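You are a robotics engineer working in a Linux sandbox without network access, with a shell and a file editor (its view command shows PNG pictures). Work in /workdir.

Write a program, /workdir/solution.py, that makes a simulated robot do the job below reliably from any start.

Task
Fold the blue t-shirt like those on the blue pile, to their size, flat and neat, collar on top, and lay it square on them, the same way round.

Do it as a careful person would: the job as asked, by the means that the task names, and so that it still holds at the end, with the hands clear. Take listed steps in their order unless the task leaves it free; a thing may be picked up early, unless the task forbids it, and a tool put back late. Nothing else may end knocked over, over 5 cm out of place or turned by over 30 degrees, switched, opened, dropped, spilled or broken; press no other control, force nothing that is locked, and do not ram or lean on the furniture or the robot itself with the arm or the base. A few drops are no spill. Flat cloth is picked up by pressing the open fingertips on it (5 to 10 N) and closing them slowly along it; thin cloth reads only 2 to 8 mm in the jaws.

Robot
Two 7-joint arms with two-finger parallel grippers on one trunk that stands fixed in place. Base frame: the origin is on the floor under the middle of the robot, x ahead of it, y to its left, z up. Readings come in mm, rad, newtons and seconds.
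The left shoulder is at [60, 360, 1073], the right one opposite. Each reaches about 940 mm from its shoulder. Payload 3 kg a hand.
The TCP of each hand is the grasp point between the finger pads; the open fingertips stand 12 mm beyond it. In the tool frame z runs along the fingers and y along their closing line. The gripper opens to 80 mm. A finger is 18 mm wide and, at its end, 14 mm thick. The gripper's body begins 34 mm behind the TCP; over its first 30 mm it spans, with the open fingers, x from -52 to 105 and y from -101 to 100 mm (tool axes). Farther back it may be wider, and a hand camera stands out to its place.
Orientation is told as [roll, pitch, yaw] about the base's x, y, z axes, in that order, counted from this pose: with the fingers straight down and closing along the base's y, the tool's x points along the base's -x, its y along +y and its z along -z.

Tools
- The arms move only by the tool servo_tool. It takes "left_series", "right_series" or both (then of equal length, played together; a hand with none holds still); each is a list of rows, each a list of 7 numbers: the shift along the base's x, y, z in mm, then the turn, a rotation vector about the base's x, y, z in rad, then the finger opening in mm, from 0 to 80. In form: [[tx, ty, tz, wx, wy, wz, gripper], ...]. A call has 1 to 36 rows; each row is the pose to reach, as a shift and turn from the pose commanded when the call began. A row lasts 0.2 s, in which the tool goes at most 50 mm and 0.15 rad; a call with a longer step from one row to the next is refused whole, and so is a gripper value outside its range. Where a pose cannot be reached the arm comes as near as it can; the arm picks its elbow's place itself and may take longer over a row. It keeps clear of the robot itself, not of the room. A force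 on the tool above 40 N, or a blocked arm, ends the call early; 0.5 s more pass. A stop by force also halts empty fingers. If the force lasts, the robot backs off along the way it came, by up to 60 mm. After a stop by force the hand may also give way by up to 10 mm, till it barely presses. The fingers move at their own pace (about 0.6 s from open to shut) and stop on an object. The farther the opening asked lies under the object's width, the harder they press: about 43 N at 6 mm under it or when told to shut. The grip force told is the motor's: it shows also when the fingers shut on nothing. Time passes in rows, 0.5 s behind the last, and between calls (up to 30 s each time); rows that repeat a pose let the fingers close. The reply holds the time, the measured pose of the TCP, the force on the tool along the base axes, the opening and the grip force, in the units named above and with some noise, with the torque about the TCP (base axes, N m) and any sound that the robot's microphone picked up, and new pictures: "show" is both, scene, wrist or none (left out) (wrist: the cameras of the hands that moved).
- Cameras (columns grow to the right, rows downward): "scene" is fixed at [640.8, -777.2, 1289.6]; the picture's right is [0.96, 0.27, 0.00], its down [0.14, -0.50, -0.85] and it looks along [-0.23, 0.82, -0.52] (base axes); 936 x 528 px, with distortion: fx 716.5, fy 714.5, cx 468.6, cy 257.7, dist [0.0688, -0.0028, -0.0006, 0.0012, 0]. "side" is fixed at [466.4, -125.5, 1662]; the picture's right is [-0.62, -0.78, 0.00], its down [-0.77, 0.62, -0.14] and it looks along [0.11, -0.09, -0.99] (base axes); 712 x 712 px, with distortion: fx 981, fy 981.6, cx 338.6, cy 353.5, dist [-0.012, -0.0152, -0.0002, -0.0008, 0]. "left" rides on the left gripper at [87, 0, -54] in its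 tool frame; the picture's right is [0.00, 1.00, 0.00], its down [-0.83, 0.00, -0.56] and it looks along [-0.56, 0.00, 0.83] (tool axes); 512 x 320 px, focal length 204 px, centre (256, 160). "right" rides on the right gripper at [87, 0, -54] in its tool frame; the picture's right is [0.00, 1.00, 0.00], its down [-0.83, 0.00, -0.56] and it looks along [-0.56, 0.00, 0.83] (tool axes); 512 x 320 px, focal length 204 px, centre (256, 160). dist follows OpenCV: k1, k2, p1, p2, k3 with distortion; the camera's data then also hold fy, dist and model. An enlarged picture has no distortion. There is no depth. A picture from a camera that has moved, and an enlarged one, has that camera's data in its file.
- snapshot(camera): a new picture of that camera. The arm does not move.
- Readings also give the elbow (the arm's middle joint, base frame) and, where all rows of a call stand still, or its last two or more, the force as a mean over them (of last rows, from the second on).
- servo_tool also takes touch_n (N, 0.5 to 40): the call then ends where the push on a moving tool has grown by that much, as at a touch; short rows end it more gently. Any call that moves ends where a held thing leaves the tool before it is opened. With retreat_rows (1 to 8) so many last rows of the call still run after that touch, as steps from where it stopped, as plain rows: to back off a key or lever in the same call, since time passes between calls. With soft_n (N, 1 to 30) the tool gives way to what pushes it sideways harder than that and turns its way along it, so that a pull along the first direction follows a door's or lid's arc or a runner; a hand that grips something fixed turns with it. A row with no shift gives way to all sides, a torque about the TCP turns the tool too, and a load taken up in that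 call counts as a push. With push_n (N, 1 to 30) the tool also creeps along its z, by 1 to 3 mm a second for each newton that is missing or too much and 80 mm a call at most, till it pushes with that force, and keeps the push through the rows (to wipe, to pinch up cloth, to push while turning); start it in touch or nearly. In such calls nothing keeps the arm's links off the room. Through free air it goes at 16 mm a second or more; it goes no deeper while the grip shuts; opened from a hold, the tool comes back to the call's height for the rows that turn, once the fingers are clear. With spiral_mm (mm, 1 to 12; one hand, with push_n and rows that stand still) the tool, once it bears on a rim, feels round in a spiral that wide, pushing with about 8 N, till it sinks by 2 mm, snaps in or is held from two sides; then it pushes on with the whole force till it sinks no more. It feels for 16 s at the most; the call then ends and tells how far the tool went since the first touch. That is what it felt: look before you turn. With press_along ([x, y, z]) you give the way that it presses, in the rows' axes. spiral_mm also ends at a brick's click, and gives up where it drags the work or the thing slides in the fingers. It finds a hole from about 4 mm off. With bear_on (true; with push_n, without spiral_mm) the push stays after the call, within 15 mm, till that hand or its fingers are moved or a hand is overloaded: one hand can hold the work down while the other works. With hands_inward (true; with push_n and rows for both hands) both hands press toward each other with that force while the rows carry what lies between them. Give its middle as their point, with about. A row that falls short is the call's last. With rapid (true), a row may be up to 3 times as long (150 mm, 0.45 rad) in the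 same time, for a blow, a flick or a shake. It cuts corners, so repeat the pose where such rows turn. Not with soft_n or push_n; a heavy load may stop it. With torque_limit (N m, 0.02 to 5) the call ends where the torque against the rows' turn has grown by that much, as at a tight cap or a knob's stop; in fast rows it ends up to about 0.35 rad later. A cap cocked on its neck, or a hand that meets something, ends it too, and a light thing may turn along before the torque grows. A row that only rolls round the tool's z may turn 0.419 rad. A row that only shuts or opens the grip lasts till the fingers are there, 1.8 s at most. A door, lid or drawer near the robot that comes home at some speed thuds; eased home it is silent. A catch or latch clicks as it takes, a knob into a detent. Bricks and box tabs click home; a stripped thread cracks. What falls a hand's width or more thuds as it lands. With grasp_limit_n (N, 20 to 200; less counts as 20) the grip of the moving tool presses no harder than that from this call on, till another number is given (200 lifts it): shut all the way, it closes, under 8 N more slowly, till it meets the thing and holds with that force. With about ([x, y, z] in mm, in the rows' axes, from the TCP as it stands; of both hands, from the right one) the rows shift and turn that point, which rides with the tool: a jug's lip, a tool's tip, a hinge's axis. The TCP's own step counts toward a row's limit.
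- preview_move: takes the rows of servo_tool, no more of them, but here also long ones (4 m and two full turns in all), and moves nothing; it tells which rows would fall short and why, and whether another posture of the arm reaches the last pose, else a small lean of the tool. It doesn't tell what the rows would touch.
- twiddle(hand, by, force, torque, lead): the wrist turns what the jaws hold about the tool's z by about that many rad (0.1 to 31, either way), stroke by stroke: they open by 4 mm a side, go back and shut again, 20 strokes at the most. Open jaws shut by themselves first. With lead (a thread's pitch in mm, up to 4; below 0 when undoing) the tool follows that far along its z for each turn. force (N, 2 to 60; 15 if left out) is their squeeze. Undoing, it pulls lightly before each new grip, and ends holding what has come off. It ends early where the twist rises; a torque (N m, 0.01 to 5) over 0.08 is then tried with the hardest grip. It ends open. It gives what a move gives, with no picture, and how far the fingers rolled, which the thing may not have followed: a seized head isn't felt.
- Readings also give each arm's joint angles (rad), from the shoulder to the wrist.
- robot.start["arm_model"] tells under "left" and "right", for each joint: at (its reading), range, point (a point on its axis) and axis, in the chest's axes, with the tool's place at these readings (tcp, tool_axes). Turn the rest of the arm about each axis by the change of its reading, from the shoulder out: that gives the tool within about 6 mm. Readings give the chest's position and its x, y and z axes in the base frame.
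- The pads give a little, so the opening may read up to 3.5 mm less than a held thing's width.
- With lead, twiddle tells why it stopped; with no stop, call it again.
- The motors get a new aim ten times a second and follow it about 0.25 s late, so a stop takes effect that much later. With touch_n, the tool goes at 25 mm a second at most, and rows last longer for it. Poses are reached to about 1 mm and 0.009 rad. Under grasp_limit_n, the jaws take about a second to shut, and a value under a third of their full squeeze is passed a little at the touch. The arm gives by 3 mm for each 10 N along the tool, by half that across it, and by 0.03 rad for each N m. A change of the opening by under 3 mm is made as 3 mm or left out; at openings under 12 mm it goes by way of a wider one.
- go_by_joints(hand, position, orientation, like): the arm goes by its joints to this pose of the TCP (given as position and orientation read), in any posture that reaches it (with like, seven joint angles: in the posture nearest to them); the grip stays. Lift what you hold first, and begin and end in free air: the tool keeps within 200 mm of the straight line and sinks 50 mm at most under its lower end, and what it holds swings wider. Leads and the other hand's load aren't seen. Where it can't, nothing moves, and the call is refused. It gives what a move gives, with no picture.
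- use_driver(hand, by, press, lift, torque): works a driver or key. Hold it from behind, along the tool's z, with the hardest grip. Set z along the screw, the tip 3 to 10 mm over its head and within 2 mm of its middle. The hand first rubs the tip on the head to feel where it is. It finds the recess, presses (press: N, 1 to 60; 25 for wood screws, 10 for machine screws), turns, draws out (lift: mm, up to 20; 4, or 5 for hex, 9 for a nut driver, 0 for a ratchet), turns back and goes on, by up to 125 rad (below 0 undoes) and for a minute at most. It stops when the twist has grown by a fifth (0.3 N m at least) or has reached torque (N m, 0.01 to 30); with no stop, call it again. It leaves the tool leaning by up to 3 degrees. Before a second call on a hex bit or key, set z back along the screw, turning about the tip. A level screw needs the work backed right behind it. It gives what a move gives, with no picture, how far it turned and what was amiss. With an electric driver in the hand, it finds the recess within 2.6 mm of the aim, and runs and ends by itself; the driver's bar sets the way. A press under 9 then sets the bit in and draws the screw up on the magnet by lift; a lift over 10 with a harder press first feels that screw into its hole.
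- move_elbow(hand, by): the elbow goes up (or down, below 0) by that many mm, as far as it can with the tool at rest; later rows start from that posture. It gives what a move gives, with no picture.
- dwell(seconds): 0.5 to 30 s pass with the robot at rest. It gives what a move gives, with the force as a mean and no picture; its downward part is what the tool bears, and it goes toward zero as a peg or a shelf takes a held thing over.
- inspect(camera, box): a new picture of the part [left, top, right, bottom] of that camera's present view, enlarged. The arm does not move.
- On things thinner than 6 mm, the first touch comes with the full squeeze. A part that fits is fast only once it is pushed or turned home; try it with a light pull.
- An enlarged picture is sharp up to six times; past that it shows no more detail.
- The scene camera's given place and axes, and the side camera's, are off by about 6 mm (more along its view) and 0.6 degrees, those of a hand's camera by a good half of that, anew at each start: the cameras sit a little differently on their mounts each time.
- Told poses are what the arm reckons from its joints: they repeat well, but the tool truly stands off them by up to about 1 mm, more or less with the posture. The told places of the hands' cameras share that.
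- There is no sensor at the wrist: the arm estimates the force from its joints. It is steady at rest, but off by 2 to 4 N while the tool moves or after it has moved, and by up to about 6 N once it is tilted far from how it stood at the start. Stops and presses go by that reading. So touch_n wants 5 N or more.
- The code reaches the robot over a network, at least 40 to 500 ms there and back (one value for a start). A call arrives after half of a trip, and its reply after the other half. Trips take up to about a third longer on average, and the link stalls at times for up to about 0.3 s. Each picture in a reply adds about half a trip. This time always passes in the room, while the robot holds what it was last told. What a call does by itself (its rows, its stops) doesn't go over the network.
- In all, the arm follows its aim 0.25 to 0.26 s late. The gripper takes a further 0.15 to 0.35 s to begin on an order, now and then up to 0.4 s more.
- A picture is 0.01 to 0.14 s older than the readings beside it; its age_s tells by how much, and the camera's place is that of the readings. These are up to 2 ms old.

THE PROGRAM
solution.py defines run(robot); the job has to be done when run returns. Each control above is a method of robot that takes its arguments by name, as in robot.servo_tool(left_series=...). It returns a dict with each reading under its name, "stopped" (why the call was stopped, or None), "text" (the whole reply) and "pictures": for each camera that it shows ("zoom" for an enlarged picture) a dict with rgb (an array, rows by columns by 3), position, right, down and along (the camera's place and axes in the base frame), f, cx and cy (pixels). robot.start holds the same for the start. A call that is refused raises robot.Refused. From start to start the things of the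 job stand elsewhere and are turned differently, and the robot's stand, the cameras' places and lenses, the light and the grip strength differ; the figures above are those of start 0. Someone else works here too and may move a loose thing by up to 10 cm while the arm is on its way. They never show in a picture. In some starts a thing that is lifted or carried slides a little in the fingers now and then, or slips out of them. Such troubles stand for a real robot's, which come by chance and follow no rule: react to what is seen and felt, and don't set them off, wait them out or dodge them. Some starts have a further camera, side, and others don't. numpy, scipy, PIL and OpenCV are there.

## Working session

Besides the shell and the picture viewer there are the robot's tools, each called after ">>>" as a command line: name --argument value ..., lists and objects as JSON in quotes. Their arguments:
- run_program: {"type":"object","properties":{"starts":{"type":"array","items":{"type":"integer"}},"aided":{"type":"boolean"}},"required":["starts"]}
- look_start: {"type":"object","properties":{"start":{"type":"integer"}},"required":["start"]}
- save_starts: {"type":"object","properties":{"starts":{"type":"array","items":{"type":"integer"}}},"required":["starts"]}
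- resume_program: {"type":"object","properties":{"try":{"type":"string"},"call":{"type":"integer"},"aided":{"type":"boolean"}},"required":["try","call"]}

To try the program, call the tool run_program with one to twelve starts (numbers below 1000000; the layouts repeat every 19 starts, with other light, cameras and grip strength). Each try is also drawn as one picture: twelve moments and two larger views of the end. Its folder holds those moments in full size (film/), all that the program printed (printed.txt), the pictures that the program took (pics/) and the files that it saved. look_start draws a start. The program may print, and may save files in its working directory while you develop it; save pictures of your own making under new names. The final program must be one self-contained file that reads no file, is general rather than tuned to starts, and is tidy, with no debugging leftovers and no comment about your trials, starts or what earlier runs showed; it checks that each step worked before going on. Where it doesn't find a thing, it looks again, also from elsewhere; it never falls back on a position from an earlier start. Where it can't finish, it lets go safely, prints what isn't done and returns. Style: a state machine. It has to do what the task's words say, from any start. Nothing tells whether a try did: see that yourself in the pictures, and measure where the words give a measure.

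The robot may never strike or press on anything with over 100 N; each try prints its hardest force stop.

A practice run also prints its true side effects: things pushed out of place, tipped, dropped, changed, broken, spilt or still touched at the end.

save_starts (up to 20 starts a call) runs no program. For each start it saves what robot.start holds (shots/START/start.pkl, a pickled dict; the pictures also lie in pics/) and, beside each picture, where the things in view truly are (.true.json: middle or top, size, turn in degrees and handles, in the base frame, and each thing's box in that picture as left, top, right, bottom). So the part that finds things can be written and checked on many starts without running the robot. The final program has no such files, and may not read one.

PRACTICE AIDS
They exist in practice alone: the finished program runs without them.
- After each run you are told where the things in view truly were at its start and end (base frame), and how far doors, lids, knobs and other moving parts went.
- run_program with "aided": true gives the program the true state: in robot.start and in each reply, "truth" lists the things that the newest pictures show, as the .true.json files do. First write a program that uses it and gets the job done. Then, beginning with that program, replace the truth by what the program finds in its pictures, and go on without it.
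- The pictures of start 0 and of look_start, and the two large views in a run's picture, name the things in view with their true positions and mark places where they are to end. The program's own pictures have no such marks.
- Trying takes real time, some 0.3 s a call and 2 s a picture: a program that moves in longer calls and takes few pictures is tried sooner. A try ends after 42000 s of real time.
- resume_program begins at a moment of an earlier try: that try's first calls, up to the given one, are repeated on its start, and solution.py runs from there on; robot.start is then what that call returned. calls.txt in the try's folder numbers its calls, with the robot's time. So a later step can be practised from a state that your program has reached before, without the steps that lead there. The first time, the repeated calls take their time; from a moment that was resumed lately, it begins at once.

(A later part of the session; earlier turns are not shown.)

>>> run_program --starts '[104,107,109,110,112]' --aided true

```text
start 104: the program ran to its end; ended at 90 s after 45 calls; force stops 0; side effects: none; picture: runs/029_start104/film.png
truly, at the start (base frame, mm): blue t-shirt middle [538.0, 11.0, 762.0], its own corners (two of the hem, then the upper outer ends) [[488.0, -14.0, 743.0], [542.0, 17.0, 742.0], [573.0, -50.0, 741.0], [490.0, 125.0, 742.0]], the middle of its top edge [583.0, 48.0, 742.0], 22% lying open; folded blue t-shirt middle [628.0, 299.0, 771.0], turned -63.0 degrees; folded blue t-shirt middle [635.0, 304.0, 750.0], turned -66.0 degrees; yellow cloth middle [605.0, -317.0, 761.0], its own corners [[540.0, -256.0, 741.0], [494.0, -318.0, 761.0], [712.0, -394.0, 743.0], [651.0, -205.0, 743.0]], 24% lying open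; red pilot middle [438.0, 522.0, 758.0], turned -90.0 degrees; blue pilot middle [578.0, 522.0, 758.0], turned -90.0 degrees; wing strut middle [690.0, 525.0, 792.0], turned -90.0 degrees; wing thumb nut middle [508.0, 572.0, 746.0], turned -90.0 degrees
truly, at the end (base frame, mm): blue t-shirt middle [538.0, 11.0, 762.0], its own corners (two of the hem, then the upper outer ends) [[488.0, -14.0, 743.0], [542.0, 17.0, 742.0], [573.0, -50.0, 741.0], [490.0, 125.0, 742.0]], the middle of its top edge [583.0, 48.0, 742.0], 22% lying open; folded blue t-shirt middle [628.0, 299.0, 771.0], turned -63.0 degrees; folded blue t-shirt middle [635.0, 304.0, 750.0], turned -66.0 degrees; red pilot middle [438.0, 522.0, 758.0], turned -90.0 degrees; blue pilot middle [578.0, 522.0, 758.0], turned -90.0 degrees; wing thumb nut middle [508.0, 572.0, 746.0], turned -90.0 degrees; wing strut middle [690.0, 525.0, 792.0], turned -90.0 degrees; brass sleeve middle [578.0, 582.0, 762.0], turned -90.0 degrees; wooden propeller middle [644.0, 582.0, 768.0], turned -90.0 degrees; wing strut middle [690.0, 563.0, 792.0], turned -90.0 degrees; red tail fin middle [428.0, 612.0, 768.0], turned -82.0 degrees; strut block middle [668.0, 582.0, 755.0], turned -90.0 degrees; wing thumb nut middle [508.0, 632.0, 746.0], turned -90.0 degrees; brass sleeve middle [578.0, 632.0, 762.0], turned -90.0 degrees; wing strut middle [690.0, 601.0, 792.0], turned -90.0 degrees; wing strut middle [690.0, 639.0, 792.0], turned -90.0 degrees

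start 107: the program ran to its end; ended at 84 s after 40 calls; force stops 0; side effects: none; picture: runs/029_start107/film.png
truly, at the start (base frame, mm): blue t-shirt middle [718.0, -219.0, 762.0], its own corners (two of the hem, then the upper outer ends) [[664.0, -232.0, 743.0], [723.0, -214.0, 742.0], [738.0, -286.0, 741.0], [696.0, -98.0, 742.0]], the middle of its top edge [769.0, -193.0, 742.0], 22% lying open; folded blue t-shirt middle [743.0, 155.0, 771.0], turned -65.0 degrees; folded blue t-shirt middle [750.0, 161.0, 750.0], turned -68.0 degrees; yellow cloth middle [756.0, -517.0, 761.0], its own corners [[690.0, -456.0, 741.0], [644.0, -518.0, 761.0], [862.0, -594.0, 743.0], [801.0, -405.0, 743.0]], 24% lying open; red pilot middle [588.0, 322.0, 758.0], turned -90.0 degrees; blue pilot middle [728.0, 322.0, 758.0], turned -90.0 degrees; wing thumb nut middle [658.0, 372.0, 746.0], turned -90.0 degrees; wing strut middle [840.0, 325.0, 792.0], turned -90.0 degrees; brass sleeve middle [728.0, 382.0, 762.0], turned -90.0 degrees
truly, at the end (base frame, mm): blue t-shirt middle [718.0, -219.0, 762.0], its own corners (two of the hem, then the upper outer ends) [[664.0, -232.0, 743.0], [723.0, -214.0, 742.0], [738.0, -286.0, 741.0], [696.0, -98.0, 742.0]], the middle of its top edge [769.0, -193.0, 742.0], 22% lying open; black engine middle [553.0, 532.0, 757.0], turned -96.0 degrees

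start 109: the program ran to its end; ended at 87 s after 40 calls; force stops 0; side effects: none; picture: runs/029_start109/film.png
truly, at the start (base frame, mm): blue t-shirt middle [475.0, 61.0, 762.0], its own corners (two of the hem, then the upper outer ends) [[426.0, 36.0, 743.0], [479.0, 67.0, 742.0], [511.0, 1.0, 741.0], [426.0, 174.0, 741.0]], the middle of its top edge [519.0, 98.0, 742.0], 22% lying open; folded blue t-shirt middle [386.0, 326.0, 771.0], turned -98.0 degrees; folded blue t-shirt middle [396.0, 322.0, 750.0], turned -101.0 degrees; wing strut middle [590.0, 525.0, 792.0], turned -90.0 degrees; wing strut middle [590.0, 563.0, 792.0], turned -90.0 degrees; blue pilot middle [478.0, 522.0, 758.0], turned -90.0 degrees; yellow cloth middle [505.0, -317.0, 761.0], its own corners [[440.0, -256.0, 741.0], [394.0, -318.0, 761.0], [612.0, -394.0, 743.0], [551.0, -205.0, 743.0]], 24% lying open; wooden propeller middle [544.0, 582.0, 768.0], turned -90.0 degrees; wing strut middle [590.0, 601.0, 792.0], turned -90.0 degrees; strut block middle [568.0, 582.0, 755.0], turned -90.0 degrees; brass sleeve middle [478.0, 582.0, 762.0], turned -90.0 degrees; red pilot middle [338.0, 522.0, 758.0], turned -90.0 degrees; wing strut middle [590.0, 639.0, 792.0], turned -90.0 degrees; wing thumb nut middle [408.0, 572.0, 746.0], turned -90.0 degrees
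truly, at the end (base frame, mm): blue t-shirt middle [475.0, 61.0, 762.0], its own corners (two of the hem, then the upper outer ends) [[426.0, 36.0, 743.0], [479.0, 67.0, 742.0], [511.0, 1.0, 741.0], [426.0, 174.0, 741.0]], the middle of its top edge [519.0, 98.0, 742.0], 22% lying open; wing strut middle [590.0, 601.0, 792.0], turned -90.0 degrees; wooden propeller middle [544.0, 582.0, 768.0], turned -90.0 degrees; wing strut middle [590.0, 563.0, 792.0], turned -90.0 degrees; wing strut middle [590.0, 639.0, 792.0], turned -90.0 degrees; brass sleeve middle [478.0, 582.0, 762.0], turned -90.0 degrees; brass sleeve middle [478.0, 632.0, 762.0], turned -90.0 degrees; wing strut middle [590.0, 525.0, 792.0], turned -90.0 degrees; blue pilot middle [478.0, 522.0, 758.0], turned -90.0 degrees; wing thumb nut middle [408.0, 572.0, 746.0], turned -90.0 degrees; wing thumb nut middle [408.0, 632.0, 746.0], turned -90.0 degrees; red tail fin middle [328.0, 612.0, 768.0], turned -82.0 degrees; red pilot middle [338.0, 522.0, 758.0], turned -90.0 degrees; strut block middle [568.0, 582.0, 755.0], turned -90.0 degrees

start 110: the program ran to its end; ended at 94 s after 39 calls; force stops 0; side effects: none; picture: runs/029_start110/film.png
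truly, at the start (base frame, mm): blue t-shirt middle [469.0, 26.0, 762.0], its own corners (two of the hem, then the upper outer ends) [[428.0, -12.0, 743.0], [471.0, 33.0, 742.0], [520.0, -22.0, 741.0], [390.0, 121.0, 741.0]], the middle of its top edge [501.0, 74.0, 742.0], 22% lying open; yellow cloth middle [505.0, -317.0, 761.0], its own corners [[440.0, -256.0, 741.0], [394.0, -318.0, 761.0], [612.0, -394.0, 743.0], [551.0, -206.0, 743.0]], 24% lying open; folded blue t-shirt middle [473.0, 300.0, 771.0], turned -90.0 degrees; folded blue t-shirt middle [483.0, 303.0, 750.0], turned -93.0 degrees; wing strut middle [590.0, 525.0, 792.0], turned -90.0 degrees; wing strut middle [590.0, 563.0, 792.0], turned -90.0 degrees; blue pilot middle [478.0, 522.0, 758.0], turned -90.0 degrees
truly, at the end (base frame, mm): blue t-shirt middle [469.0, 26.0, 762.0], its own corners (two of the hem, then the upper outer ends) [[428.0, -12.0, 743.0], [471.0, 33.0, 742.0], [520.0, -22.0, 741.0], [390.0, 121.0, 741.0]], the middle of its top edge [501.0, 74.0, 742.0], 22% lying open; wing strut middle [590.0, 601.0, 792.0], turned -90.0 degrees; wooden propeller middle [544.0, 582.0, 768.0], turned -90.0 degrees; wing strut middle [590.0, 563.0, 792.0], turned -90.0 degrees; wing strut middle [590.0, 639.0, 792.0], turned -90.0 degrees; brass sleeve middle [478.0, 582.0, 762.0], turned -90.0 degrees; brass sleeve middle [478.0, 632.0, 762.0], turned -90.0 degrees; wing strut middle [590.0, 525.0, 792.0], turned -90.0 degrees; blue pilot middle [478.0, 522.0, 758.0], turned -90.0 degrees; wing thumb nut middle [408.0, 572.0, 746.0], turned -90.0 degrees; wing thumb nut middle [408.0, 632.0, 746.0], turned -90.0 degrees; red tail fin middle [328.0, 612.0, 768.0], turned -82.0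 degrees; red pilot middle [338.0, 522.0, 758.0], turned -90.0 degrees; strut block middle [568.0, 582.0, 755.0], turned -90.0 degrees

start 112: the program ran to its end; ended at 95 s after 39 calls; force stops 0; side effects: none; picture: runs/029_start112/film.png
truly, at the start (base frame, mm): blue t-shirt middle [636.0, -92.0, 762.0], its own corners (two of the hem, then the upper outer ends) [[583.0, -108.0, 743.0], [641.0, -87.0, 742.0], [660.0, -158.0, 741.0], [609.0, 28.0, 741.0]], the middle of its top edge [687.0, -64.0, 742.0], 22% lying open; folded blue t-shirt middle [743.0, 128.0, 771.0], turned -81.0 degrees; folded blue t-shirt middle [754.0, 139.0, 750.0], turned -84.0 degrees; red pilot middle [538.0, 372.0, 758.0], turned -90.0 degrees; blue pilot middle [678.0, 372.0, 758.0], turned -90.0 degrees; yellow cloth middle [706.0, -467.0, 761.0], its own corners [[640.0, -406.0, 741.0], [594.0, -468.0, 761.0], [812.0, -544.0, 743.0], [751.0, -355.0, 743.0]], 24% lying open; wing thumb nut middle [608.0, 422.0, 746.0], turned -90.0 degrees; wing strut middle [790.0, 375.0, 792.0], turned -90.0 degrees; brass sleeve middle [678.0, 432.0, 762.0], turned -90.0 degrees; wooden propeller middle [744.0, 432.0, 768.0], turned -90.0 degrees; wing strut middle [790.0, 413.0, 792.0], turned -90.0 degrees; red tail fin middle [528.0, 462.0, 768.0], turned -82.0 degrees; wing thumb nut middle [608.0, 482.0, 746.0], turned -90.0 degrees; brass sleeve middle [678.0, 482.0, 762.0], turned -90.0 degrees; strut block middle [768.0, 432.0, 755.0], turned -90.0 degrees; wing strut middle [790.0, 451.0, 792.0], turned -90.0 degrees
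truly, at the end (base frame, mm): blue t-shirt middle [636.0, -92.0, 762.0], its own corners (two of the hem, then the upper outer ends) [[583.0, -108.0, 743.0], [641.0, -87.0, 742.0], [660.0, -158.0, 741.0], [609.0, 28.0, 741.0]], the middle of its top edge [687.0, -64.0, 742.0], 22% lying open; black engine middle [503.0, 582.0, 757.0], turned -96.0 degrees; red tail fin middle [528.0, 462.0, 768.0], turned -82.0 degrees
```

```bash
cd /workdir; ls runs | tail -20; for d in runs/029_*; do echo "== $d"; cat $d/log.txt | cut -c1-260 | head -40; grep -c Traceback $d/printed.txt; done
```

```text
027_start92
027_start93
027_start94
028_start101
028_start102
028_start104
028_start107
028_start109
028_start110
028_start111
028_start112
028_start95
028_start96
028_start98
028_start99
029_start104
029_start107
029_start109
029_start110
029_start112
== runs/029_start104
[0/0 #0] go
   pile ([630, 298], '-63.6', [179, 214], '0.92') top 780 table 740 edge 340
   pile ([632, 298], '-63.3', [177, 216], '0.92') top 780 table 740 edge 340
   move_elbow left [-0.1 -0.4 -0.4  2.2 -0.2  1.3 -2.3]
   look 3 area 32 gear None ([[488, -14, 743], [542, 17, 742], [573, -50, 741], [490, 125, 742], [583, 48, 742]], 0.22, 805.0)
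True [([574, 53, 820], [-1, -1, 0], [-0.0, -0.22], [0.4, 0.5, 0.1, 2.1, 0.3, 0.4, -1.3]), ([574, -92, 820], [-1, 0, 0], [0.0, 0.22], [0.3, 0.5, 0.2, 2.2, 0.3, 0.4, -1.4])]
True [([658, 53, 925], [0, 0, 0], [-0.0, -0.22], [0.3, 0.5, 0.1, 1.8, 0.2, 0.8, -1.3]), ([658, -92, 925], [0, 0, 0], [0.0, 0.22], [0.3, 0.5, 0.1, 1.9, 0.2, 0.8, -1.4])]
True [([674, 53, 1020], [-1, 0, -1], [-0.0, -0.22], [0.3, 0.4, 0.1, 1.7, 0.2, 1.0, -1.2]), ([674, -92, 1020], [-1, 0, -1], [0.0, 0.22], [0.3, 0.4, 0.1, 1.7, 0.2, 1.0, -1.3])]
True [([694, 365, 1020], [0, -1, -1], [1.07, 0.29], [0.5, 0.2, -0.6, 2.1, -2.5, 0.3, 1.3]), ([759, 236, 1020], [-1, -2, -1], [0.87, 0.69], [0.8, 1.1, -0.1, 1.0, 0.0, -0.1, -1.3])]
True [([676, 401, 1020], [0, -1, -1], [1.07, 0.29], [0.5, 0.1, -0.5, 2.2, -2.6, 0.3, 1.4]), ([741, 271, 1020], [0, -1, -1], [0.87, 0.69], [0.8, 1.2, -0.2, 0.9, 0.1, 0.0, -1.2])]
True [([676, 401, 1020], [0, -1, 0], [1.07, 0.29], [0.5, 0.1, -0.5, 2.2, -2.6, 0.3, 1.4]), ([741, 271, 1020], [0, -1, 0], [0.87, 0.69], [0.8, 1.2, -0.2, 0.9, 0.1, 0.0, -1.2])]
True [([676, 401, 979], [0, 0, 0], [1.07, 0.29], [0.4, 0.2, -0.5, 2.2, -2.7, 0.3, 1.5]), ([741, 271, 979], [-1, 0, 0], [0.87, 0.69], [0.8, 1.2, -0.2, 0.8, 0.1, -0.0, -1.2])]
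True [([668, 397, 952], [0, 0, -1], [1.07, 0.29], [0.4, 0.3, -0.5, 2.2, -2.7, 0.4, 1.6]), ([733, 268, 952], [0, -1, -1], [0.87, 0.69], [0.9, 1.3, -0.2, 0.9, 0.1, -0.1, -1.2])]
True [([615, 371, 907], [0, -1, -1], [0.68, 0.1], [0.2, 0.3, -0.3, 2.1, -2.6, -0.0, 1.5]), ([681, 241, 907], [0, -1, -1], [0.49, 0.49], [0.8, 1.0, 0.0, 1.2, 0.0, 0.2, -1.3])]
True [([571, 348, 857], [0, 0, -1], [0.29, -0.1], [0.2, 0.5, -0.3, 2.0, -2.5, -0.5, 1.4]), ([636, 219, 857], [0, -1, 0], [0.1, 0.29], [0.7, 1.0, 0.1, 1.2, 0.1, 0.7, -1.4])]
True [([541, 333, 822], [0, 0, -1], [0.1, -0.2], [-0.1, 0.6, 0.1, 1.9, -2.9, -0.6, 1.7]), ([606, 204, 822], [0, -1, -1], [-0.1, 0.2], [0.7, 1.1, 0.1, 1.1, 0.1, 0.9, -1.4])]
True [([533, 329, 810], [-1, 0, -1], [0.1, -0.2], [-0.1, 0.6, 0.0, 1.9, -2.8, -0.5, 1.7]), ([598, 200, 810], [0, -1, 0], [-0.1, 0.2], [0.7, 1.0, 0.1, 1.2, 0.1, 0.9, -1.4])]
   let go {'l': ([501, 313, 810], 49.8), 'r': ([567, 184, 810], 49.6)}
   !! #40 left hand out of reach, approached as far as the arm can: row 1 (row 1: joint 5, 6 at its end (1 is at the shoulder); short by 32.0 mm and 0.017 rad)
   move_elbow left [-0.1  0.4  0.1  2.1 -2.9 -0.6  1.8]
   !! #42 left hand out of reach, approached as far as the arm can: row 1 (row 1: joint 5, 6 at its end (1 is at the shoulder); short by 24.0 mm and 0.017 rad)
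   move_elbow left [-0.1  0.4  0.1  2.1 -2.8 -0.6  1.8]
   !! #44 left hand out of reach, approached as far as the arm can: row 1 (row 1: joint 5, 6 at its end (1 is at the shoulder); short by 18.0 mm and 0.0 rad)
   move_elbow left [-0.1  0.4  0.1  2.1 -2.8 -0.6  1.8]
   truth [[488, -14, 743], [542, 17, 742], [573, -50, 741], [490, 125, 742], [583, 48, 742]] {'centre': [538.0, 11.0, 762.0], 'corners': [[428.0, -10.0, 755.0], [545.0, -84.0, 756.0], [643.0, 46.0, 750.0], [479.0, 125.0, 745.0]], 'top_z': 805.0, 'lies_open': 0
0
== runs/029_start107
[0/0 #0] go
   pile ([742, 152], '-65.4', [179, 218], '0.92') top 780 table 740 edge 490
   pile ([742, 152], '-66.0', [179, 218], '0.93') top 779 table 740 edge 490
   look 3 area 31 gear None ([[664, -232, 743], [723, -214, 742], [738, -286, 741], [696, -98, 742], [769, -193, 742]], 0.22, 805.0)
True [([724, -145, 820], [0, 0, 0], [0.05, -0.26], [0.6, 1.3, -0.1, 0.7, 0.3, 1.0, -1.1]), ([724, -290, 820], [0, -1, 0], [0.0, 0.22], [0.4, 0.7, -0.3, 1.7, 0.6, 0.8, -1.9])]
True [([808, -145, 925], [0, -1, 0], [0.42, -0.51], [0.6, 1.2, -0.0, 0.7, 0.3, 0.6, -1.2]), ([808, -290, 925], [0, -1, -1], [0.0, 0.22], [0.3, 0.8, -0.4, 1.2, 0.6, 1.2, -1.8])]
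True [([824, -145, 1019], [0, 0, -1], [0.53, -0.57], [0.6, 1.1, 0.0, 0.8, 0.3, 0.6, -1.2]), ([824, -290, 1019], [0, -1, -1], [0.0, 0.22], [0.2, 0.8, -0.4, 1.0, 0.5, 1.4, -1.7])]
True [([811, 219, 1019], [0, 1, 0], [1.09, 0.24], [1.1, 0.9, -1.0, 1.9, 0.3, -0.2, -0.8]), ([870, 86, 1019], [0, -1, 0], [0.91, 0.64], [0.6, 1.1, 0.0, 0.8, 0.8, 0.1, -2.2])]
True [([795, 255, 1019], [0, 0, 0], [1.09, 0.24], [1.0, 0.8, -1.0, 2.0, 0.2, -0.3, -0.8]), ([854, 123, 1019], [0, -2, 0], [0.91, 0.64], [0.6, 1.2, -0.1, 0.8, 0.8, 0.1, -2.1])]
True [([795, 255, 1019], [0, 0, 0], [1.09, 0.24], [1.0, 0.8, -1.0, 2.0, 0.2, -0.3, -0.8]), ([854, 123, 1019], [-1, -1, 0], [0.91, 0.64], [0.6, 1.2, -0.1, 0.8, 0.8, 0.1, -2.1])]
True [([795, 255, 979], [0, 0, 0], [1.09, 0.24], [1.0, 0.9, -0.9, 2.0, 0.3, -0.4, -0.8]), ([854, 123, 979], [0, -1, -1], [0.91, 0.64], [0.6, 1.3, -0.0, 0.7, 0.8, 0.1, -2.1])]
True [([782, 250, 951], [0, 0, 0], [1.09, 0.24], [1.0, 0.9, -0.9, 2.0, 0.3, -0.4, -0.8]), ([841, 117, 951], [0, -1, -1], [0.91, 0.64], [0.6, 1.2, 0.1, 0.8, 0.8, -0.1, -2.3])]
True [([728, 226, 907], [0, -1, 0], [0.69, 0.07], [0.8, 0.6, -0.6, 2.1, 0.1, -0.1, -0.9]), ([787, 93, 907], [0, -1, 0], [0.51, 0.47], [0.7, 1.0, -0.2, 1.2, 0.8, 0.3, -2.0])]
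True [([683, 205, 857], [0, 0, 0], [0.29, -0.11], [0.3, 0.5, -0.0, 2.1, 0.2, 0.3, -1.1]), ([742, 73, 857], [0, -2, 0], [0.11, 0.29], [0.7, 1.0, -0.3, 1.2, 0.6, 0.8, -1.8])]
True [([652, 192, 822], [0, 0, 0], [0.09, -0.2], [0.2, 0.5, 0.1, 2.1, 0.3, 0.4, -1.2]), ([711, 59, 822], [0, 0, 0], [-0.09, 0.2], [0.7, 1.1, -0.3, 1.1, 0.6, 1.1, -1.7])]
True [([644, 188, 809], [0, 0, 0], [0.09, -0.2], [0.2, 0.6, 0.1, 2.1, 0.3, 0.4, -1.2]), ([703, 56, 809], [0, -1, -1], [-0.09, 0.2], [0.7, 1.1, -0.3, 1.2, 0.6, 1.0, -1.8])]
   let go {'l': ([612, 174, 809], 49.6), 'r': ([671, 41, 809], 50.0)}
   move_elbow right [-0.2 -0.4 -0.3  2.2 -0.1  1.3 -2.4]
   truth [[664, -232, 743], [723, -214, 742], [738, -286, 741], [696, -98, 742], [769, -193, 742]] {'centre': [718.0, -219.0, 762.0], 'corners': [[606.0, -215.0, 755.0], [703.0, -313.0, 757.0], [828.0, -208.0, 750.0], [685.0, -94.0, 745.0]], 'top_z': 805.0, 'l
0
== runs/029_start109
[0/0 #0] go
   pile ([389, 324], '-98.5', [178, 217], '0.93') top 780 table 740 edge 238
   pile ([388, 325], '-98.3', [179, 216], '0.93') top 780 table 740 edge 238
   look 3 area 32 gear None ([[426, 36, 743], [479, 67, 742], [511, 1, 741], [426, 174, 741], [519, 98, 742]], 0.22, 805.0)
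True [([472, 44, 820], [0, 0, -1], [-0.0, -0.22], [0.4, 0.4, 0.2, 2.4, 0.4, 0.3, -1.3]), ([472, -102, 820], [-1, 0, 0], [0.0, 0.22], [0.4, 0.3, 0.2, 2.5, 0.5, 0.3, -1.5])]
True [([556, 44, 924], [-1, 0, -1], [-0.0, -0.22], [0.4, 0.3, 0.2, 2.2, 0.3, 0.6, -1.2]), ([556, -102, 924], [0, 0, 0], [0.0, 0.22], [0.4, 0.2, 0.1, 2.2, 0.3, 0.6, -1.4])]
True [([572, 44, 1020], [0, 0, -1], [-0.0, -0.22], [0.4, 0.2, 0.2, 2.0, 0.2, 0.8, -1.2]), ([572, -102, 1020], [-1, 0, 0], [0.0, 0.22], [0.4, 0.1, 0.1, 2.1, 0.3, 0.9, -1.3])]
True [([511, 339, 1020], [0, -1, 0], [-0.03, -0.22], [0.1, -0.2, -0.1, 2.4, 0.2, 1.0, -1.9]), ([490, 196, 1020], [0, -2, 0], [0.03, 0.22], [0.7, 0.4, 0.2, 1.7, 0.0, 0.8, -0.6])]
True [([517, 379, 1020], [0, 0, -1], [-0.03, -0.22], [0.1, -0.2, -0.2, 2.4, 0.2, 1.0, -2.0]), ([496, 236, 1020], [0, 0, 0], [0.03, 0.22], [0.8, 0.5, 0.2, 1.5, 0.0, 0.9, -0.5])]
True [([517, 379, 1020], [0, 0, -1], [-0.03, -0.22], [0.1, -0.2, -0.2, 2.4, 0.2, 1.0, -2.0]), ([496, 236, 1020], [0, 0, 0], [0.03, 0.22], [0.8, 0.5, 0.2, 1.5, 0.0, 0.9, -0.5])]
True [([517, 379, 979], [-1, 0, 0], [-0.03, -0.22], [0.1, -0.1, -0.2, 2.4, 0.3, 0.9, -2.0]), ([496, 236, 979], [0, 0, 0], [0.03, 0.22], [0.8, 0.6, 0.2, 1.5, 0.0, 0.8, -0.5])]
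True [([474, 385, 952], [-1, 0, -1], [-0.03, -0.22], [0.1, -0.2, -0.2, 2.6, 0.3, 0.8, -2.0]), ([453, 242, 952], [0, -1, 0], [0.03, 0.22], [0.8, 0.6, 0.2, 1.7, -0.0, 0.7, -0.5])]
True [([416, 394, 907], [-1, 0, 0], [-0.03, -0.22], [0.0, -0.2, -0.2, 2.8, 0.3, 0.6, -2.1]), ([395, 250, 907], [0, -1, 0], [0.03, 0.22], [0.9, 0.6, 0.2, 1.8, -0.0, 0.6, -0.4])]
True [([366, 401, 857], [-1, -1, -1], [-0.17, -0.24], [0.0, -0.1, -0.2, 2.9, 0.3, 0.6, -2.2]), ([345, 258, 857], [0, -1, 0], [0.03, 0.22], [0.9, 0.6, 0.2, 1.9, -0.1, 0.5, -0.3])]
True [([333, 406, 829], [-1, 0, -1], [-0.3, -0.26], [0.0, -0.0, -0.3, 2.9, 0.3, 0.7, -2.2]), ([312, 262, 822], [0, -1, 0], [0.03, 0.22], [1.0, 0.7, 0.2, 1.9, -0.1, 0.4, -0.2])]
True [([324, 407, 831], [0, 0, -1], [-0.34, -0.27], [0.0, -0.0, -0.3, 2.9, 0.3, 0.7, -2.2]), ([303, 264, 810], [0, -1, 0], [0.03, 0.22], [1.0, 0.7, 0.1, 1.9, -0.1, 0.4, -0.2])]
   let go {'l': ([290, 412, 835], 50.3), 'r': ([269, 269, 810], 49.8)}
   move_elbow right [ 0.1 -0.4 -0.6  2.2 -0.2  1.3 -2.2]
   truth [[426, 36, 743], [479, 67, 742], [511, 1, 741], [426, 174, 741], [519, 98, 742]] {'centre': [475.0, 61.0, 762.0], 'corners': [[365.0, 39.0, 755.0], [483.0, -34.0, 756.0], [580.0, 97.0, 750.0], [415.0, 175.0, 745.0]], 'top_z': 805.0, 'lies_open': 0.22}
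0
== runs/029_start110
[0/0 #0] go
   pile ([467, 301], '-90.1', [177, 214], '0.93') top 779 table 739 edge 232
   pile ([468, 301], '-90.4', [178, 214], '0.93') top 781 table 739 edge 232
   look 3 area 32 gear None ([[428, -12, 743], [471, 33, 742], [520, -22, 741], [390, 121, 741], [501, 74, 742]], 0.22, 805.0)
True [([466, 50, 819], [0, 0, 0], [-0.0, -0.22], [0.4, 0.4, 0.2, 2.4, 0.4, 0.3, -1.3]), ([466, -96, 819], [0, 0, 0], [0.0, 0.22], [0.4, 0.3, 0.2, 2.5, 0.5, 0.3, -1.5])]
True [([550, 50, 924], [1, 0, 0], [-0.0, -0.22], [0.4, 0.3, 0.2, 2.2, 0.3, 0.6, -1.3]), ([550, -96, 924], [0, -1, 0], [0.0, 0.22], [0.4, 0.2, 0.1, 2.3, 0.3, 0.6, -1.4])]
True [([566, 50, 1021], [0, 0, 0], [-0.0, -0.22], [0.4, 0.1, 0.2, 2.1, 0.2, 0.8, -1.2]), ([566, -96, 1021], [0, 0, 0], [0.0, 0.22], [0.4, 0.1, 0.1, 2.1, 0.3, 0.8, -1.3])]
True [([588, 333, 1021], [0, 0, 0], [-0.0, -0.22], [0.1, 0.0, -0.1, 2.2, 0.3, 1.0, -1.7]), ([587, 188, 1021], [0, 0, 0], [0.0, 0.22], [0.7, 0.6, 0.2, 1.3, 0.1, 1.0, -0.8])]
True [([589, 373, 1021], [0, 0, 0], [-0.0, -0.22], [0.0, 0.0, -0.1, 2.2, 0.3, 1.0, -1.8]), ([588, 228, 1021], [-1, -1, 0], [0.0, 0.22], [0.7, 0.8, 0.2, 1.1, 0.0, 1.1, -0.8])]
True [([589, 373, 1021], [0, 0, 0], [-0.0, -0.22], [0.0, 0.0, -0.1, 2.2, 0.3, 1.0, -1.8]), ([588, 228, 1021], [0, 0, 0], [0.0, 0.22], [0.7, 0.8, 0.2, 1.1, 0.0, 1.1, -0.8])]
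True [([589, 373, 981], [0, 0, 0], [-0.0, -0.22], [0.0, 0.1, -0.1, 2.2, 0.3, 0.9, -1.8]), ([588, 228, 981], [0, 0, 0], [0.0, 0.22], [0.7, 0.8, 0.2, 1.2, 0.0, 1.0, -0.8])]
True [([545, 373, 953], [0, 0, -1], [-0.0, -0.22], [0.0, 0.0, -0.1, 2.4, 0.3, 0.8, -1.9]), ([544, 228, 953], [0, 0, -1], [0.0, 0.22], [0.7, 0.7, 0.2, 1.4, 0.0, 0.9, -0.7])]
True [([486, 374, 908], [0, 0, 0], [-0.0, -0.22], [0.0, -0.1, -0.1, 2.6, 0.4, 0.6, -2.0]), ([485, 229, 908], [0, 0, -1], [0.0, 0.22], [0.8, 0.6, 0.2, 1.6, 0.1, 0.7, -0.7])]
True [([436, 374, 858], [0, 0, 0], [-0.0, -0.22], [0.1, -0.0, -0.1, 2.8, 0.5, 0.5, -2.1]), ([435, 229, 858], [0, 0, 0], [0.0, 0.22], [0.8, 0.7, 0.2, 1.8, 0.0, 0.6, -0.6])]
True [([403, 374, 823], [0, 0, 0], [-0.01, -0.22], [0.1, 0.0, -0.1, 2.8, 0.7, 0.4, -2.3]), ([402, 229, 823], [0, 0, 0], [0.0, 0.22], [0.9, 0.7, 0.2, 1.8, 0.0, 0.5, -0.6])]
True [([394, 374, 811], [0, 0, 0], [-0.05, -0.22], [0.1, 0.1, -0.1, 2.8, 0.7, 0.4, -2.3]), ([393, 229, 811], [0, -1, 0], [0.0, 0.22], [0.9, 0.7, 0.2, 1.8, 0.0, 0.4, -0.6])]
   let go {'l': ([359, 375, 821], 50.1), 'r': ([358, 230, 811], 50.0)}
   truth [[428, -12, 743], [471, 33, 742], [520, -22, 741], [390, 121, 741], [501, 74, 742]] {'centre': [469.0, 26.0, 762.0], 'corners': [[370.0, -26.0, 755.0], [503.0, -63.0, 756.0], [560.0, 90.0, 750.0], [379.0, 118.0, 745.0]], 'top_z': 805.0, 'lies_open': 0
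0
== runs/029_start112
[0/0 #0] go
   pile ([744, 131], '-81.4', [183, 221], '0.92') top 779 table 739 edge 444
   pile ([746, 131], '-81.3', [182, 220], '0.93') top 778 table 739 edge 444
   look 3 area 31 gear None ([[583, -108, 743], [641, -87, 742], [660, -158, 741], [609, 28, 741], [687, -64, 742]], 0.22, 805.0)
True [([677, -100, 819], [0, 1, -1], [-0.0, -0.22], [0.6, 1.0, -0.0, 1.3, 0.3, 0.8, -1.1]), ([677, -245, 819], [0, 1, 0], [0.0, 0.22], [0.3, 0.6, -0.2, 1.9, 0.5, 0.7, -1.8])]
True [([762, -100, 924], [0, 1, -1], [0.08, -0.27], [0.5, 1.1, -0.0, 0.8, 0.2, 1.1, -1.1]), ([762, -245, 924], [-1, 0, -1], [0.0, 0.22], [0.3, 0.7, -0.2, 1.5, 0.4, 1.0, -1.7])]
True [([777, -100, 1018], [0, 1, -1], [0.18, -0.33], [0.5, 1.0, 0.0, 0.8, 0.2, 1.1, -1.1]), ([777, -245, 1018], [0, 0, 0], [0.0, 0.22], [0.3, 0.6, -0.2, 1.4, 0.4, 1.2, -1.6])]
True [([860, 182, 1018], [-1, -1, 0], [1.08, -0.06], [0.6, 0.8, -0.5, 1.7, 0.1, -0.3, -1.1]), ([881, 38, 1018], [0, 1, 0], [1.02, 0.38], [0.7, 1.1, -0.3, 1.0, 0.4, -0.0, -1.5])]
True [([853, 221, 1018], [0, -1, -1], [1.08, -0.06], [0.5, 0.7, -0.4, 1.7, -0.0, -0.3, -1.1]), ([875, 78, 1018], [0, 0, 0], [1.02, 0.38], [0.7, 1.2, -0.4, 0.9, 0.4, 0.1, -1.3])]
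True [([853, 221, 1018], [0, -1, -1], [1.08, -0.06], [0.5, 0.7, -0.4, 1.7, -0.0, -0.3, -1.1]), ([875, 78, 1018], [-1, 0, 0], [1.02, 0.38], [0.7, 1.2, -0.4, 0.9, 0.4, 0.1, -1.3])]
True [([853, 221, 978], [0, -1, -1], [1.08, -0.06], [0.5, 0.8, -0.4, 1.7, 0.0, -0.4, -1.1]), ([875, 78, 978], [0, 0, 0], [1.02, 0.38], [0.7, 1.3, -0.4, 0.8, 0.4, 0.0, -1.3])]
True [([811, 215, 950], [0, 0, -1], [1.08, -0.06], [0.6, 0.8, -0.4, 1.9, 0.1, -0.5, -1.1]), ([833, 71, 950], [-1, 0, 0], [1.02, 0.38], [0.8, 1.1, -0.3, 1.2, 0.4, -0.2, -1.4])]
True [([752, 206, 906], [-1, 1, -2], [0.66, -0.12], [0.3, 0.6, -0.1, 2.0, -0.2, -0.1, -1.0]), ([774, 62, 906], [-1, 1, 0], [0.6, 0.31], [0.7, 0.9, -0.2, 1.4, 0.4, 0.2, -1.5])]
True [([703, 198, 856], [-1, 0, -1], [0.24, -0.19], [-0.1, 0.6, 0.3, 2.0, -0.1, 0.3, -1.2]), ([725, 55, 856], [-1, 0, 0], [0.18, 0.25], [0.7, 0.9, -0.2, 1.4, 0.4, 0.6, -1.4])]
True [([670, 193, 821], [0, 0, -2], [0.03, -0.22], [-0.2, 0.6, 0.4, 2.0, -0.1, 0.5, -1.2]), ([692, 50, 821], [-1, 1, 0], [-0.03, 0.22], [0.7, 0.9, -0.2, 1.3, 0.4, 0.8, -1.4])]
True [([661, 192, 808], [0, 0, -1], [0.03, -0.22], [-0.2, 0.6, 0.4, 2.0, -0.1, 0.5, -1.2]), ([683, 48, 808], [-1, 1, 0], [-0.03, 0.22], [0.7, 0.9, -0.1, 1.4, 0.5, 0.8, -1.5])]
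   let go {'l': ([626, 187, 808], 50.0), 'r': ([648, 43, 808], 50.2)}
   truth [[583, -108, 743], [641, -87, 742], [660, -158, 741], [609, 28, 741], [687, -64, 742]] {'centre': [636.0, -92.0, 762.0], 'corners': [[524.0, -93.0, 755.0], [626.0, -187.0, 756.0], [746.0, -76.0, 750.0], [598.0, 31.0, 745.0]], 'top_z': 805.0, 'lies_ope
0
```

```bash
cd /workdir; wc -l dev/*.py; cat mk.sh
```

```text
   45 dev/a_geom.py
  277 dev/b_arms.py
  153 dev/base.py
  111 dev/c_eyes.py
  174 dev/d_shirt.py
   16 dev/e1.py
   12 dev/e2.py
   22 dev/e3.py
   27 dev/e4.py
   49 dev/e5.py
   15 dev/e6.py
   13 dev/e7.py
   25 dev/e8.py
  532 dev/e_job.py
  206 dev/f_fold.py
   24 dev/x_dev.py
   57 dev/x_exp.py
   88 dev/y_hooks.py
    2 dev/z_exp.py
   16 dev/z_kin.py
 1864 total
#!/bin/sh
# mk.sh parts... : concatenate dev parts into solution.py
cd /workdir; cat dev/a_geom.py dev/b_arms.py dev/c_eyes.py > solution.py
for f in "$@"; do cat dev/$f.py >> solution.py; done
python3 -m py_compile solution.py
```

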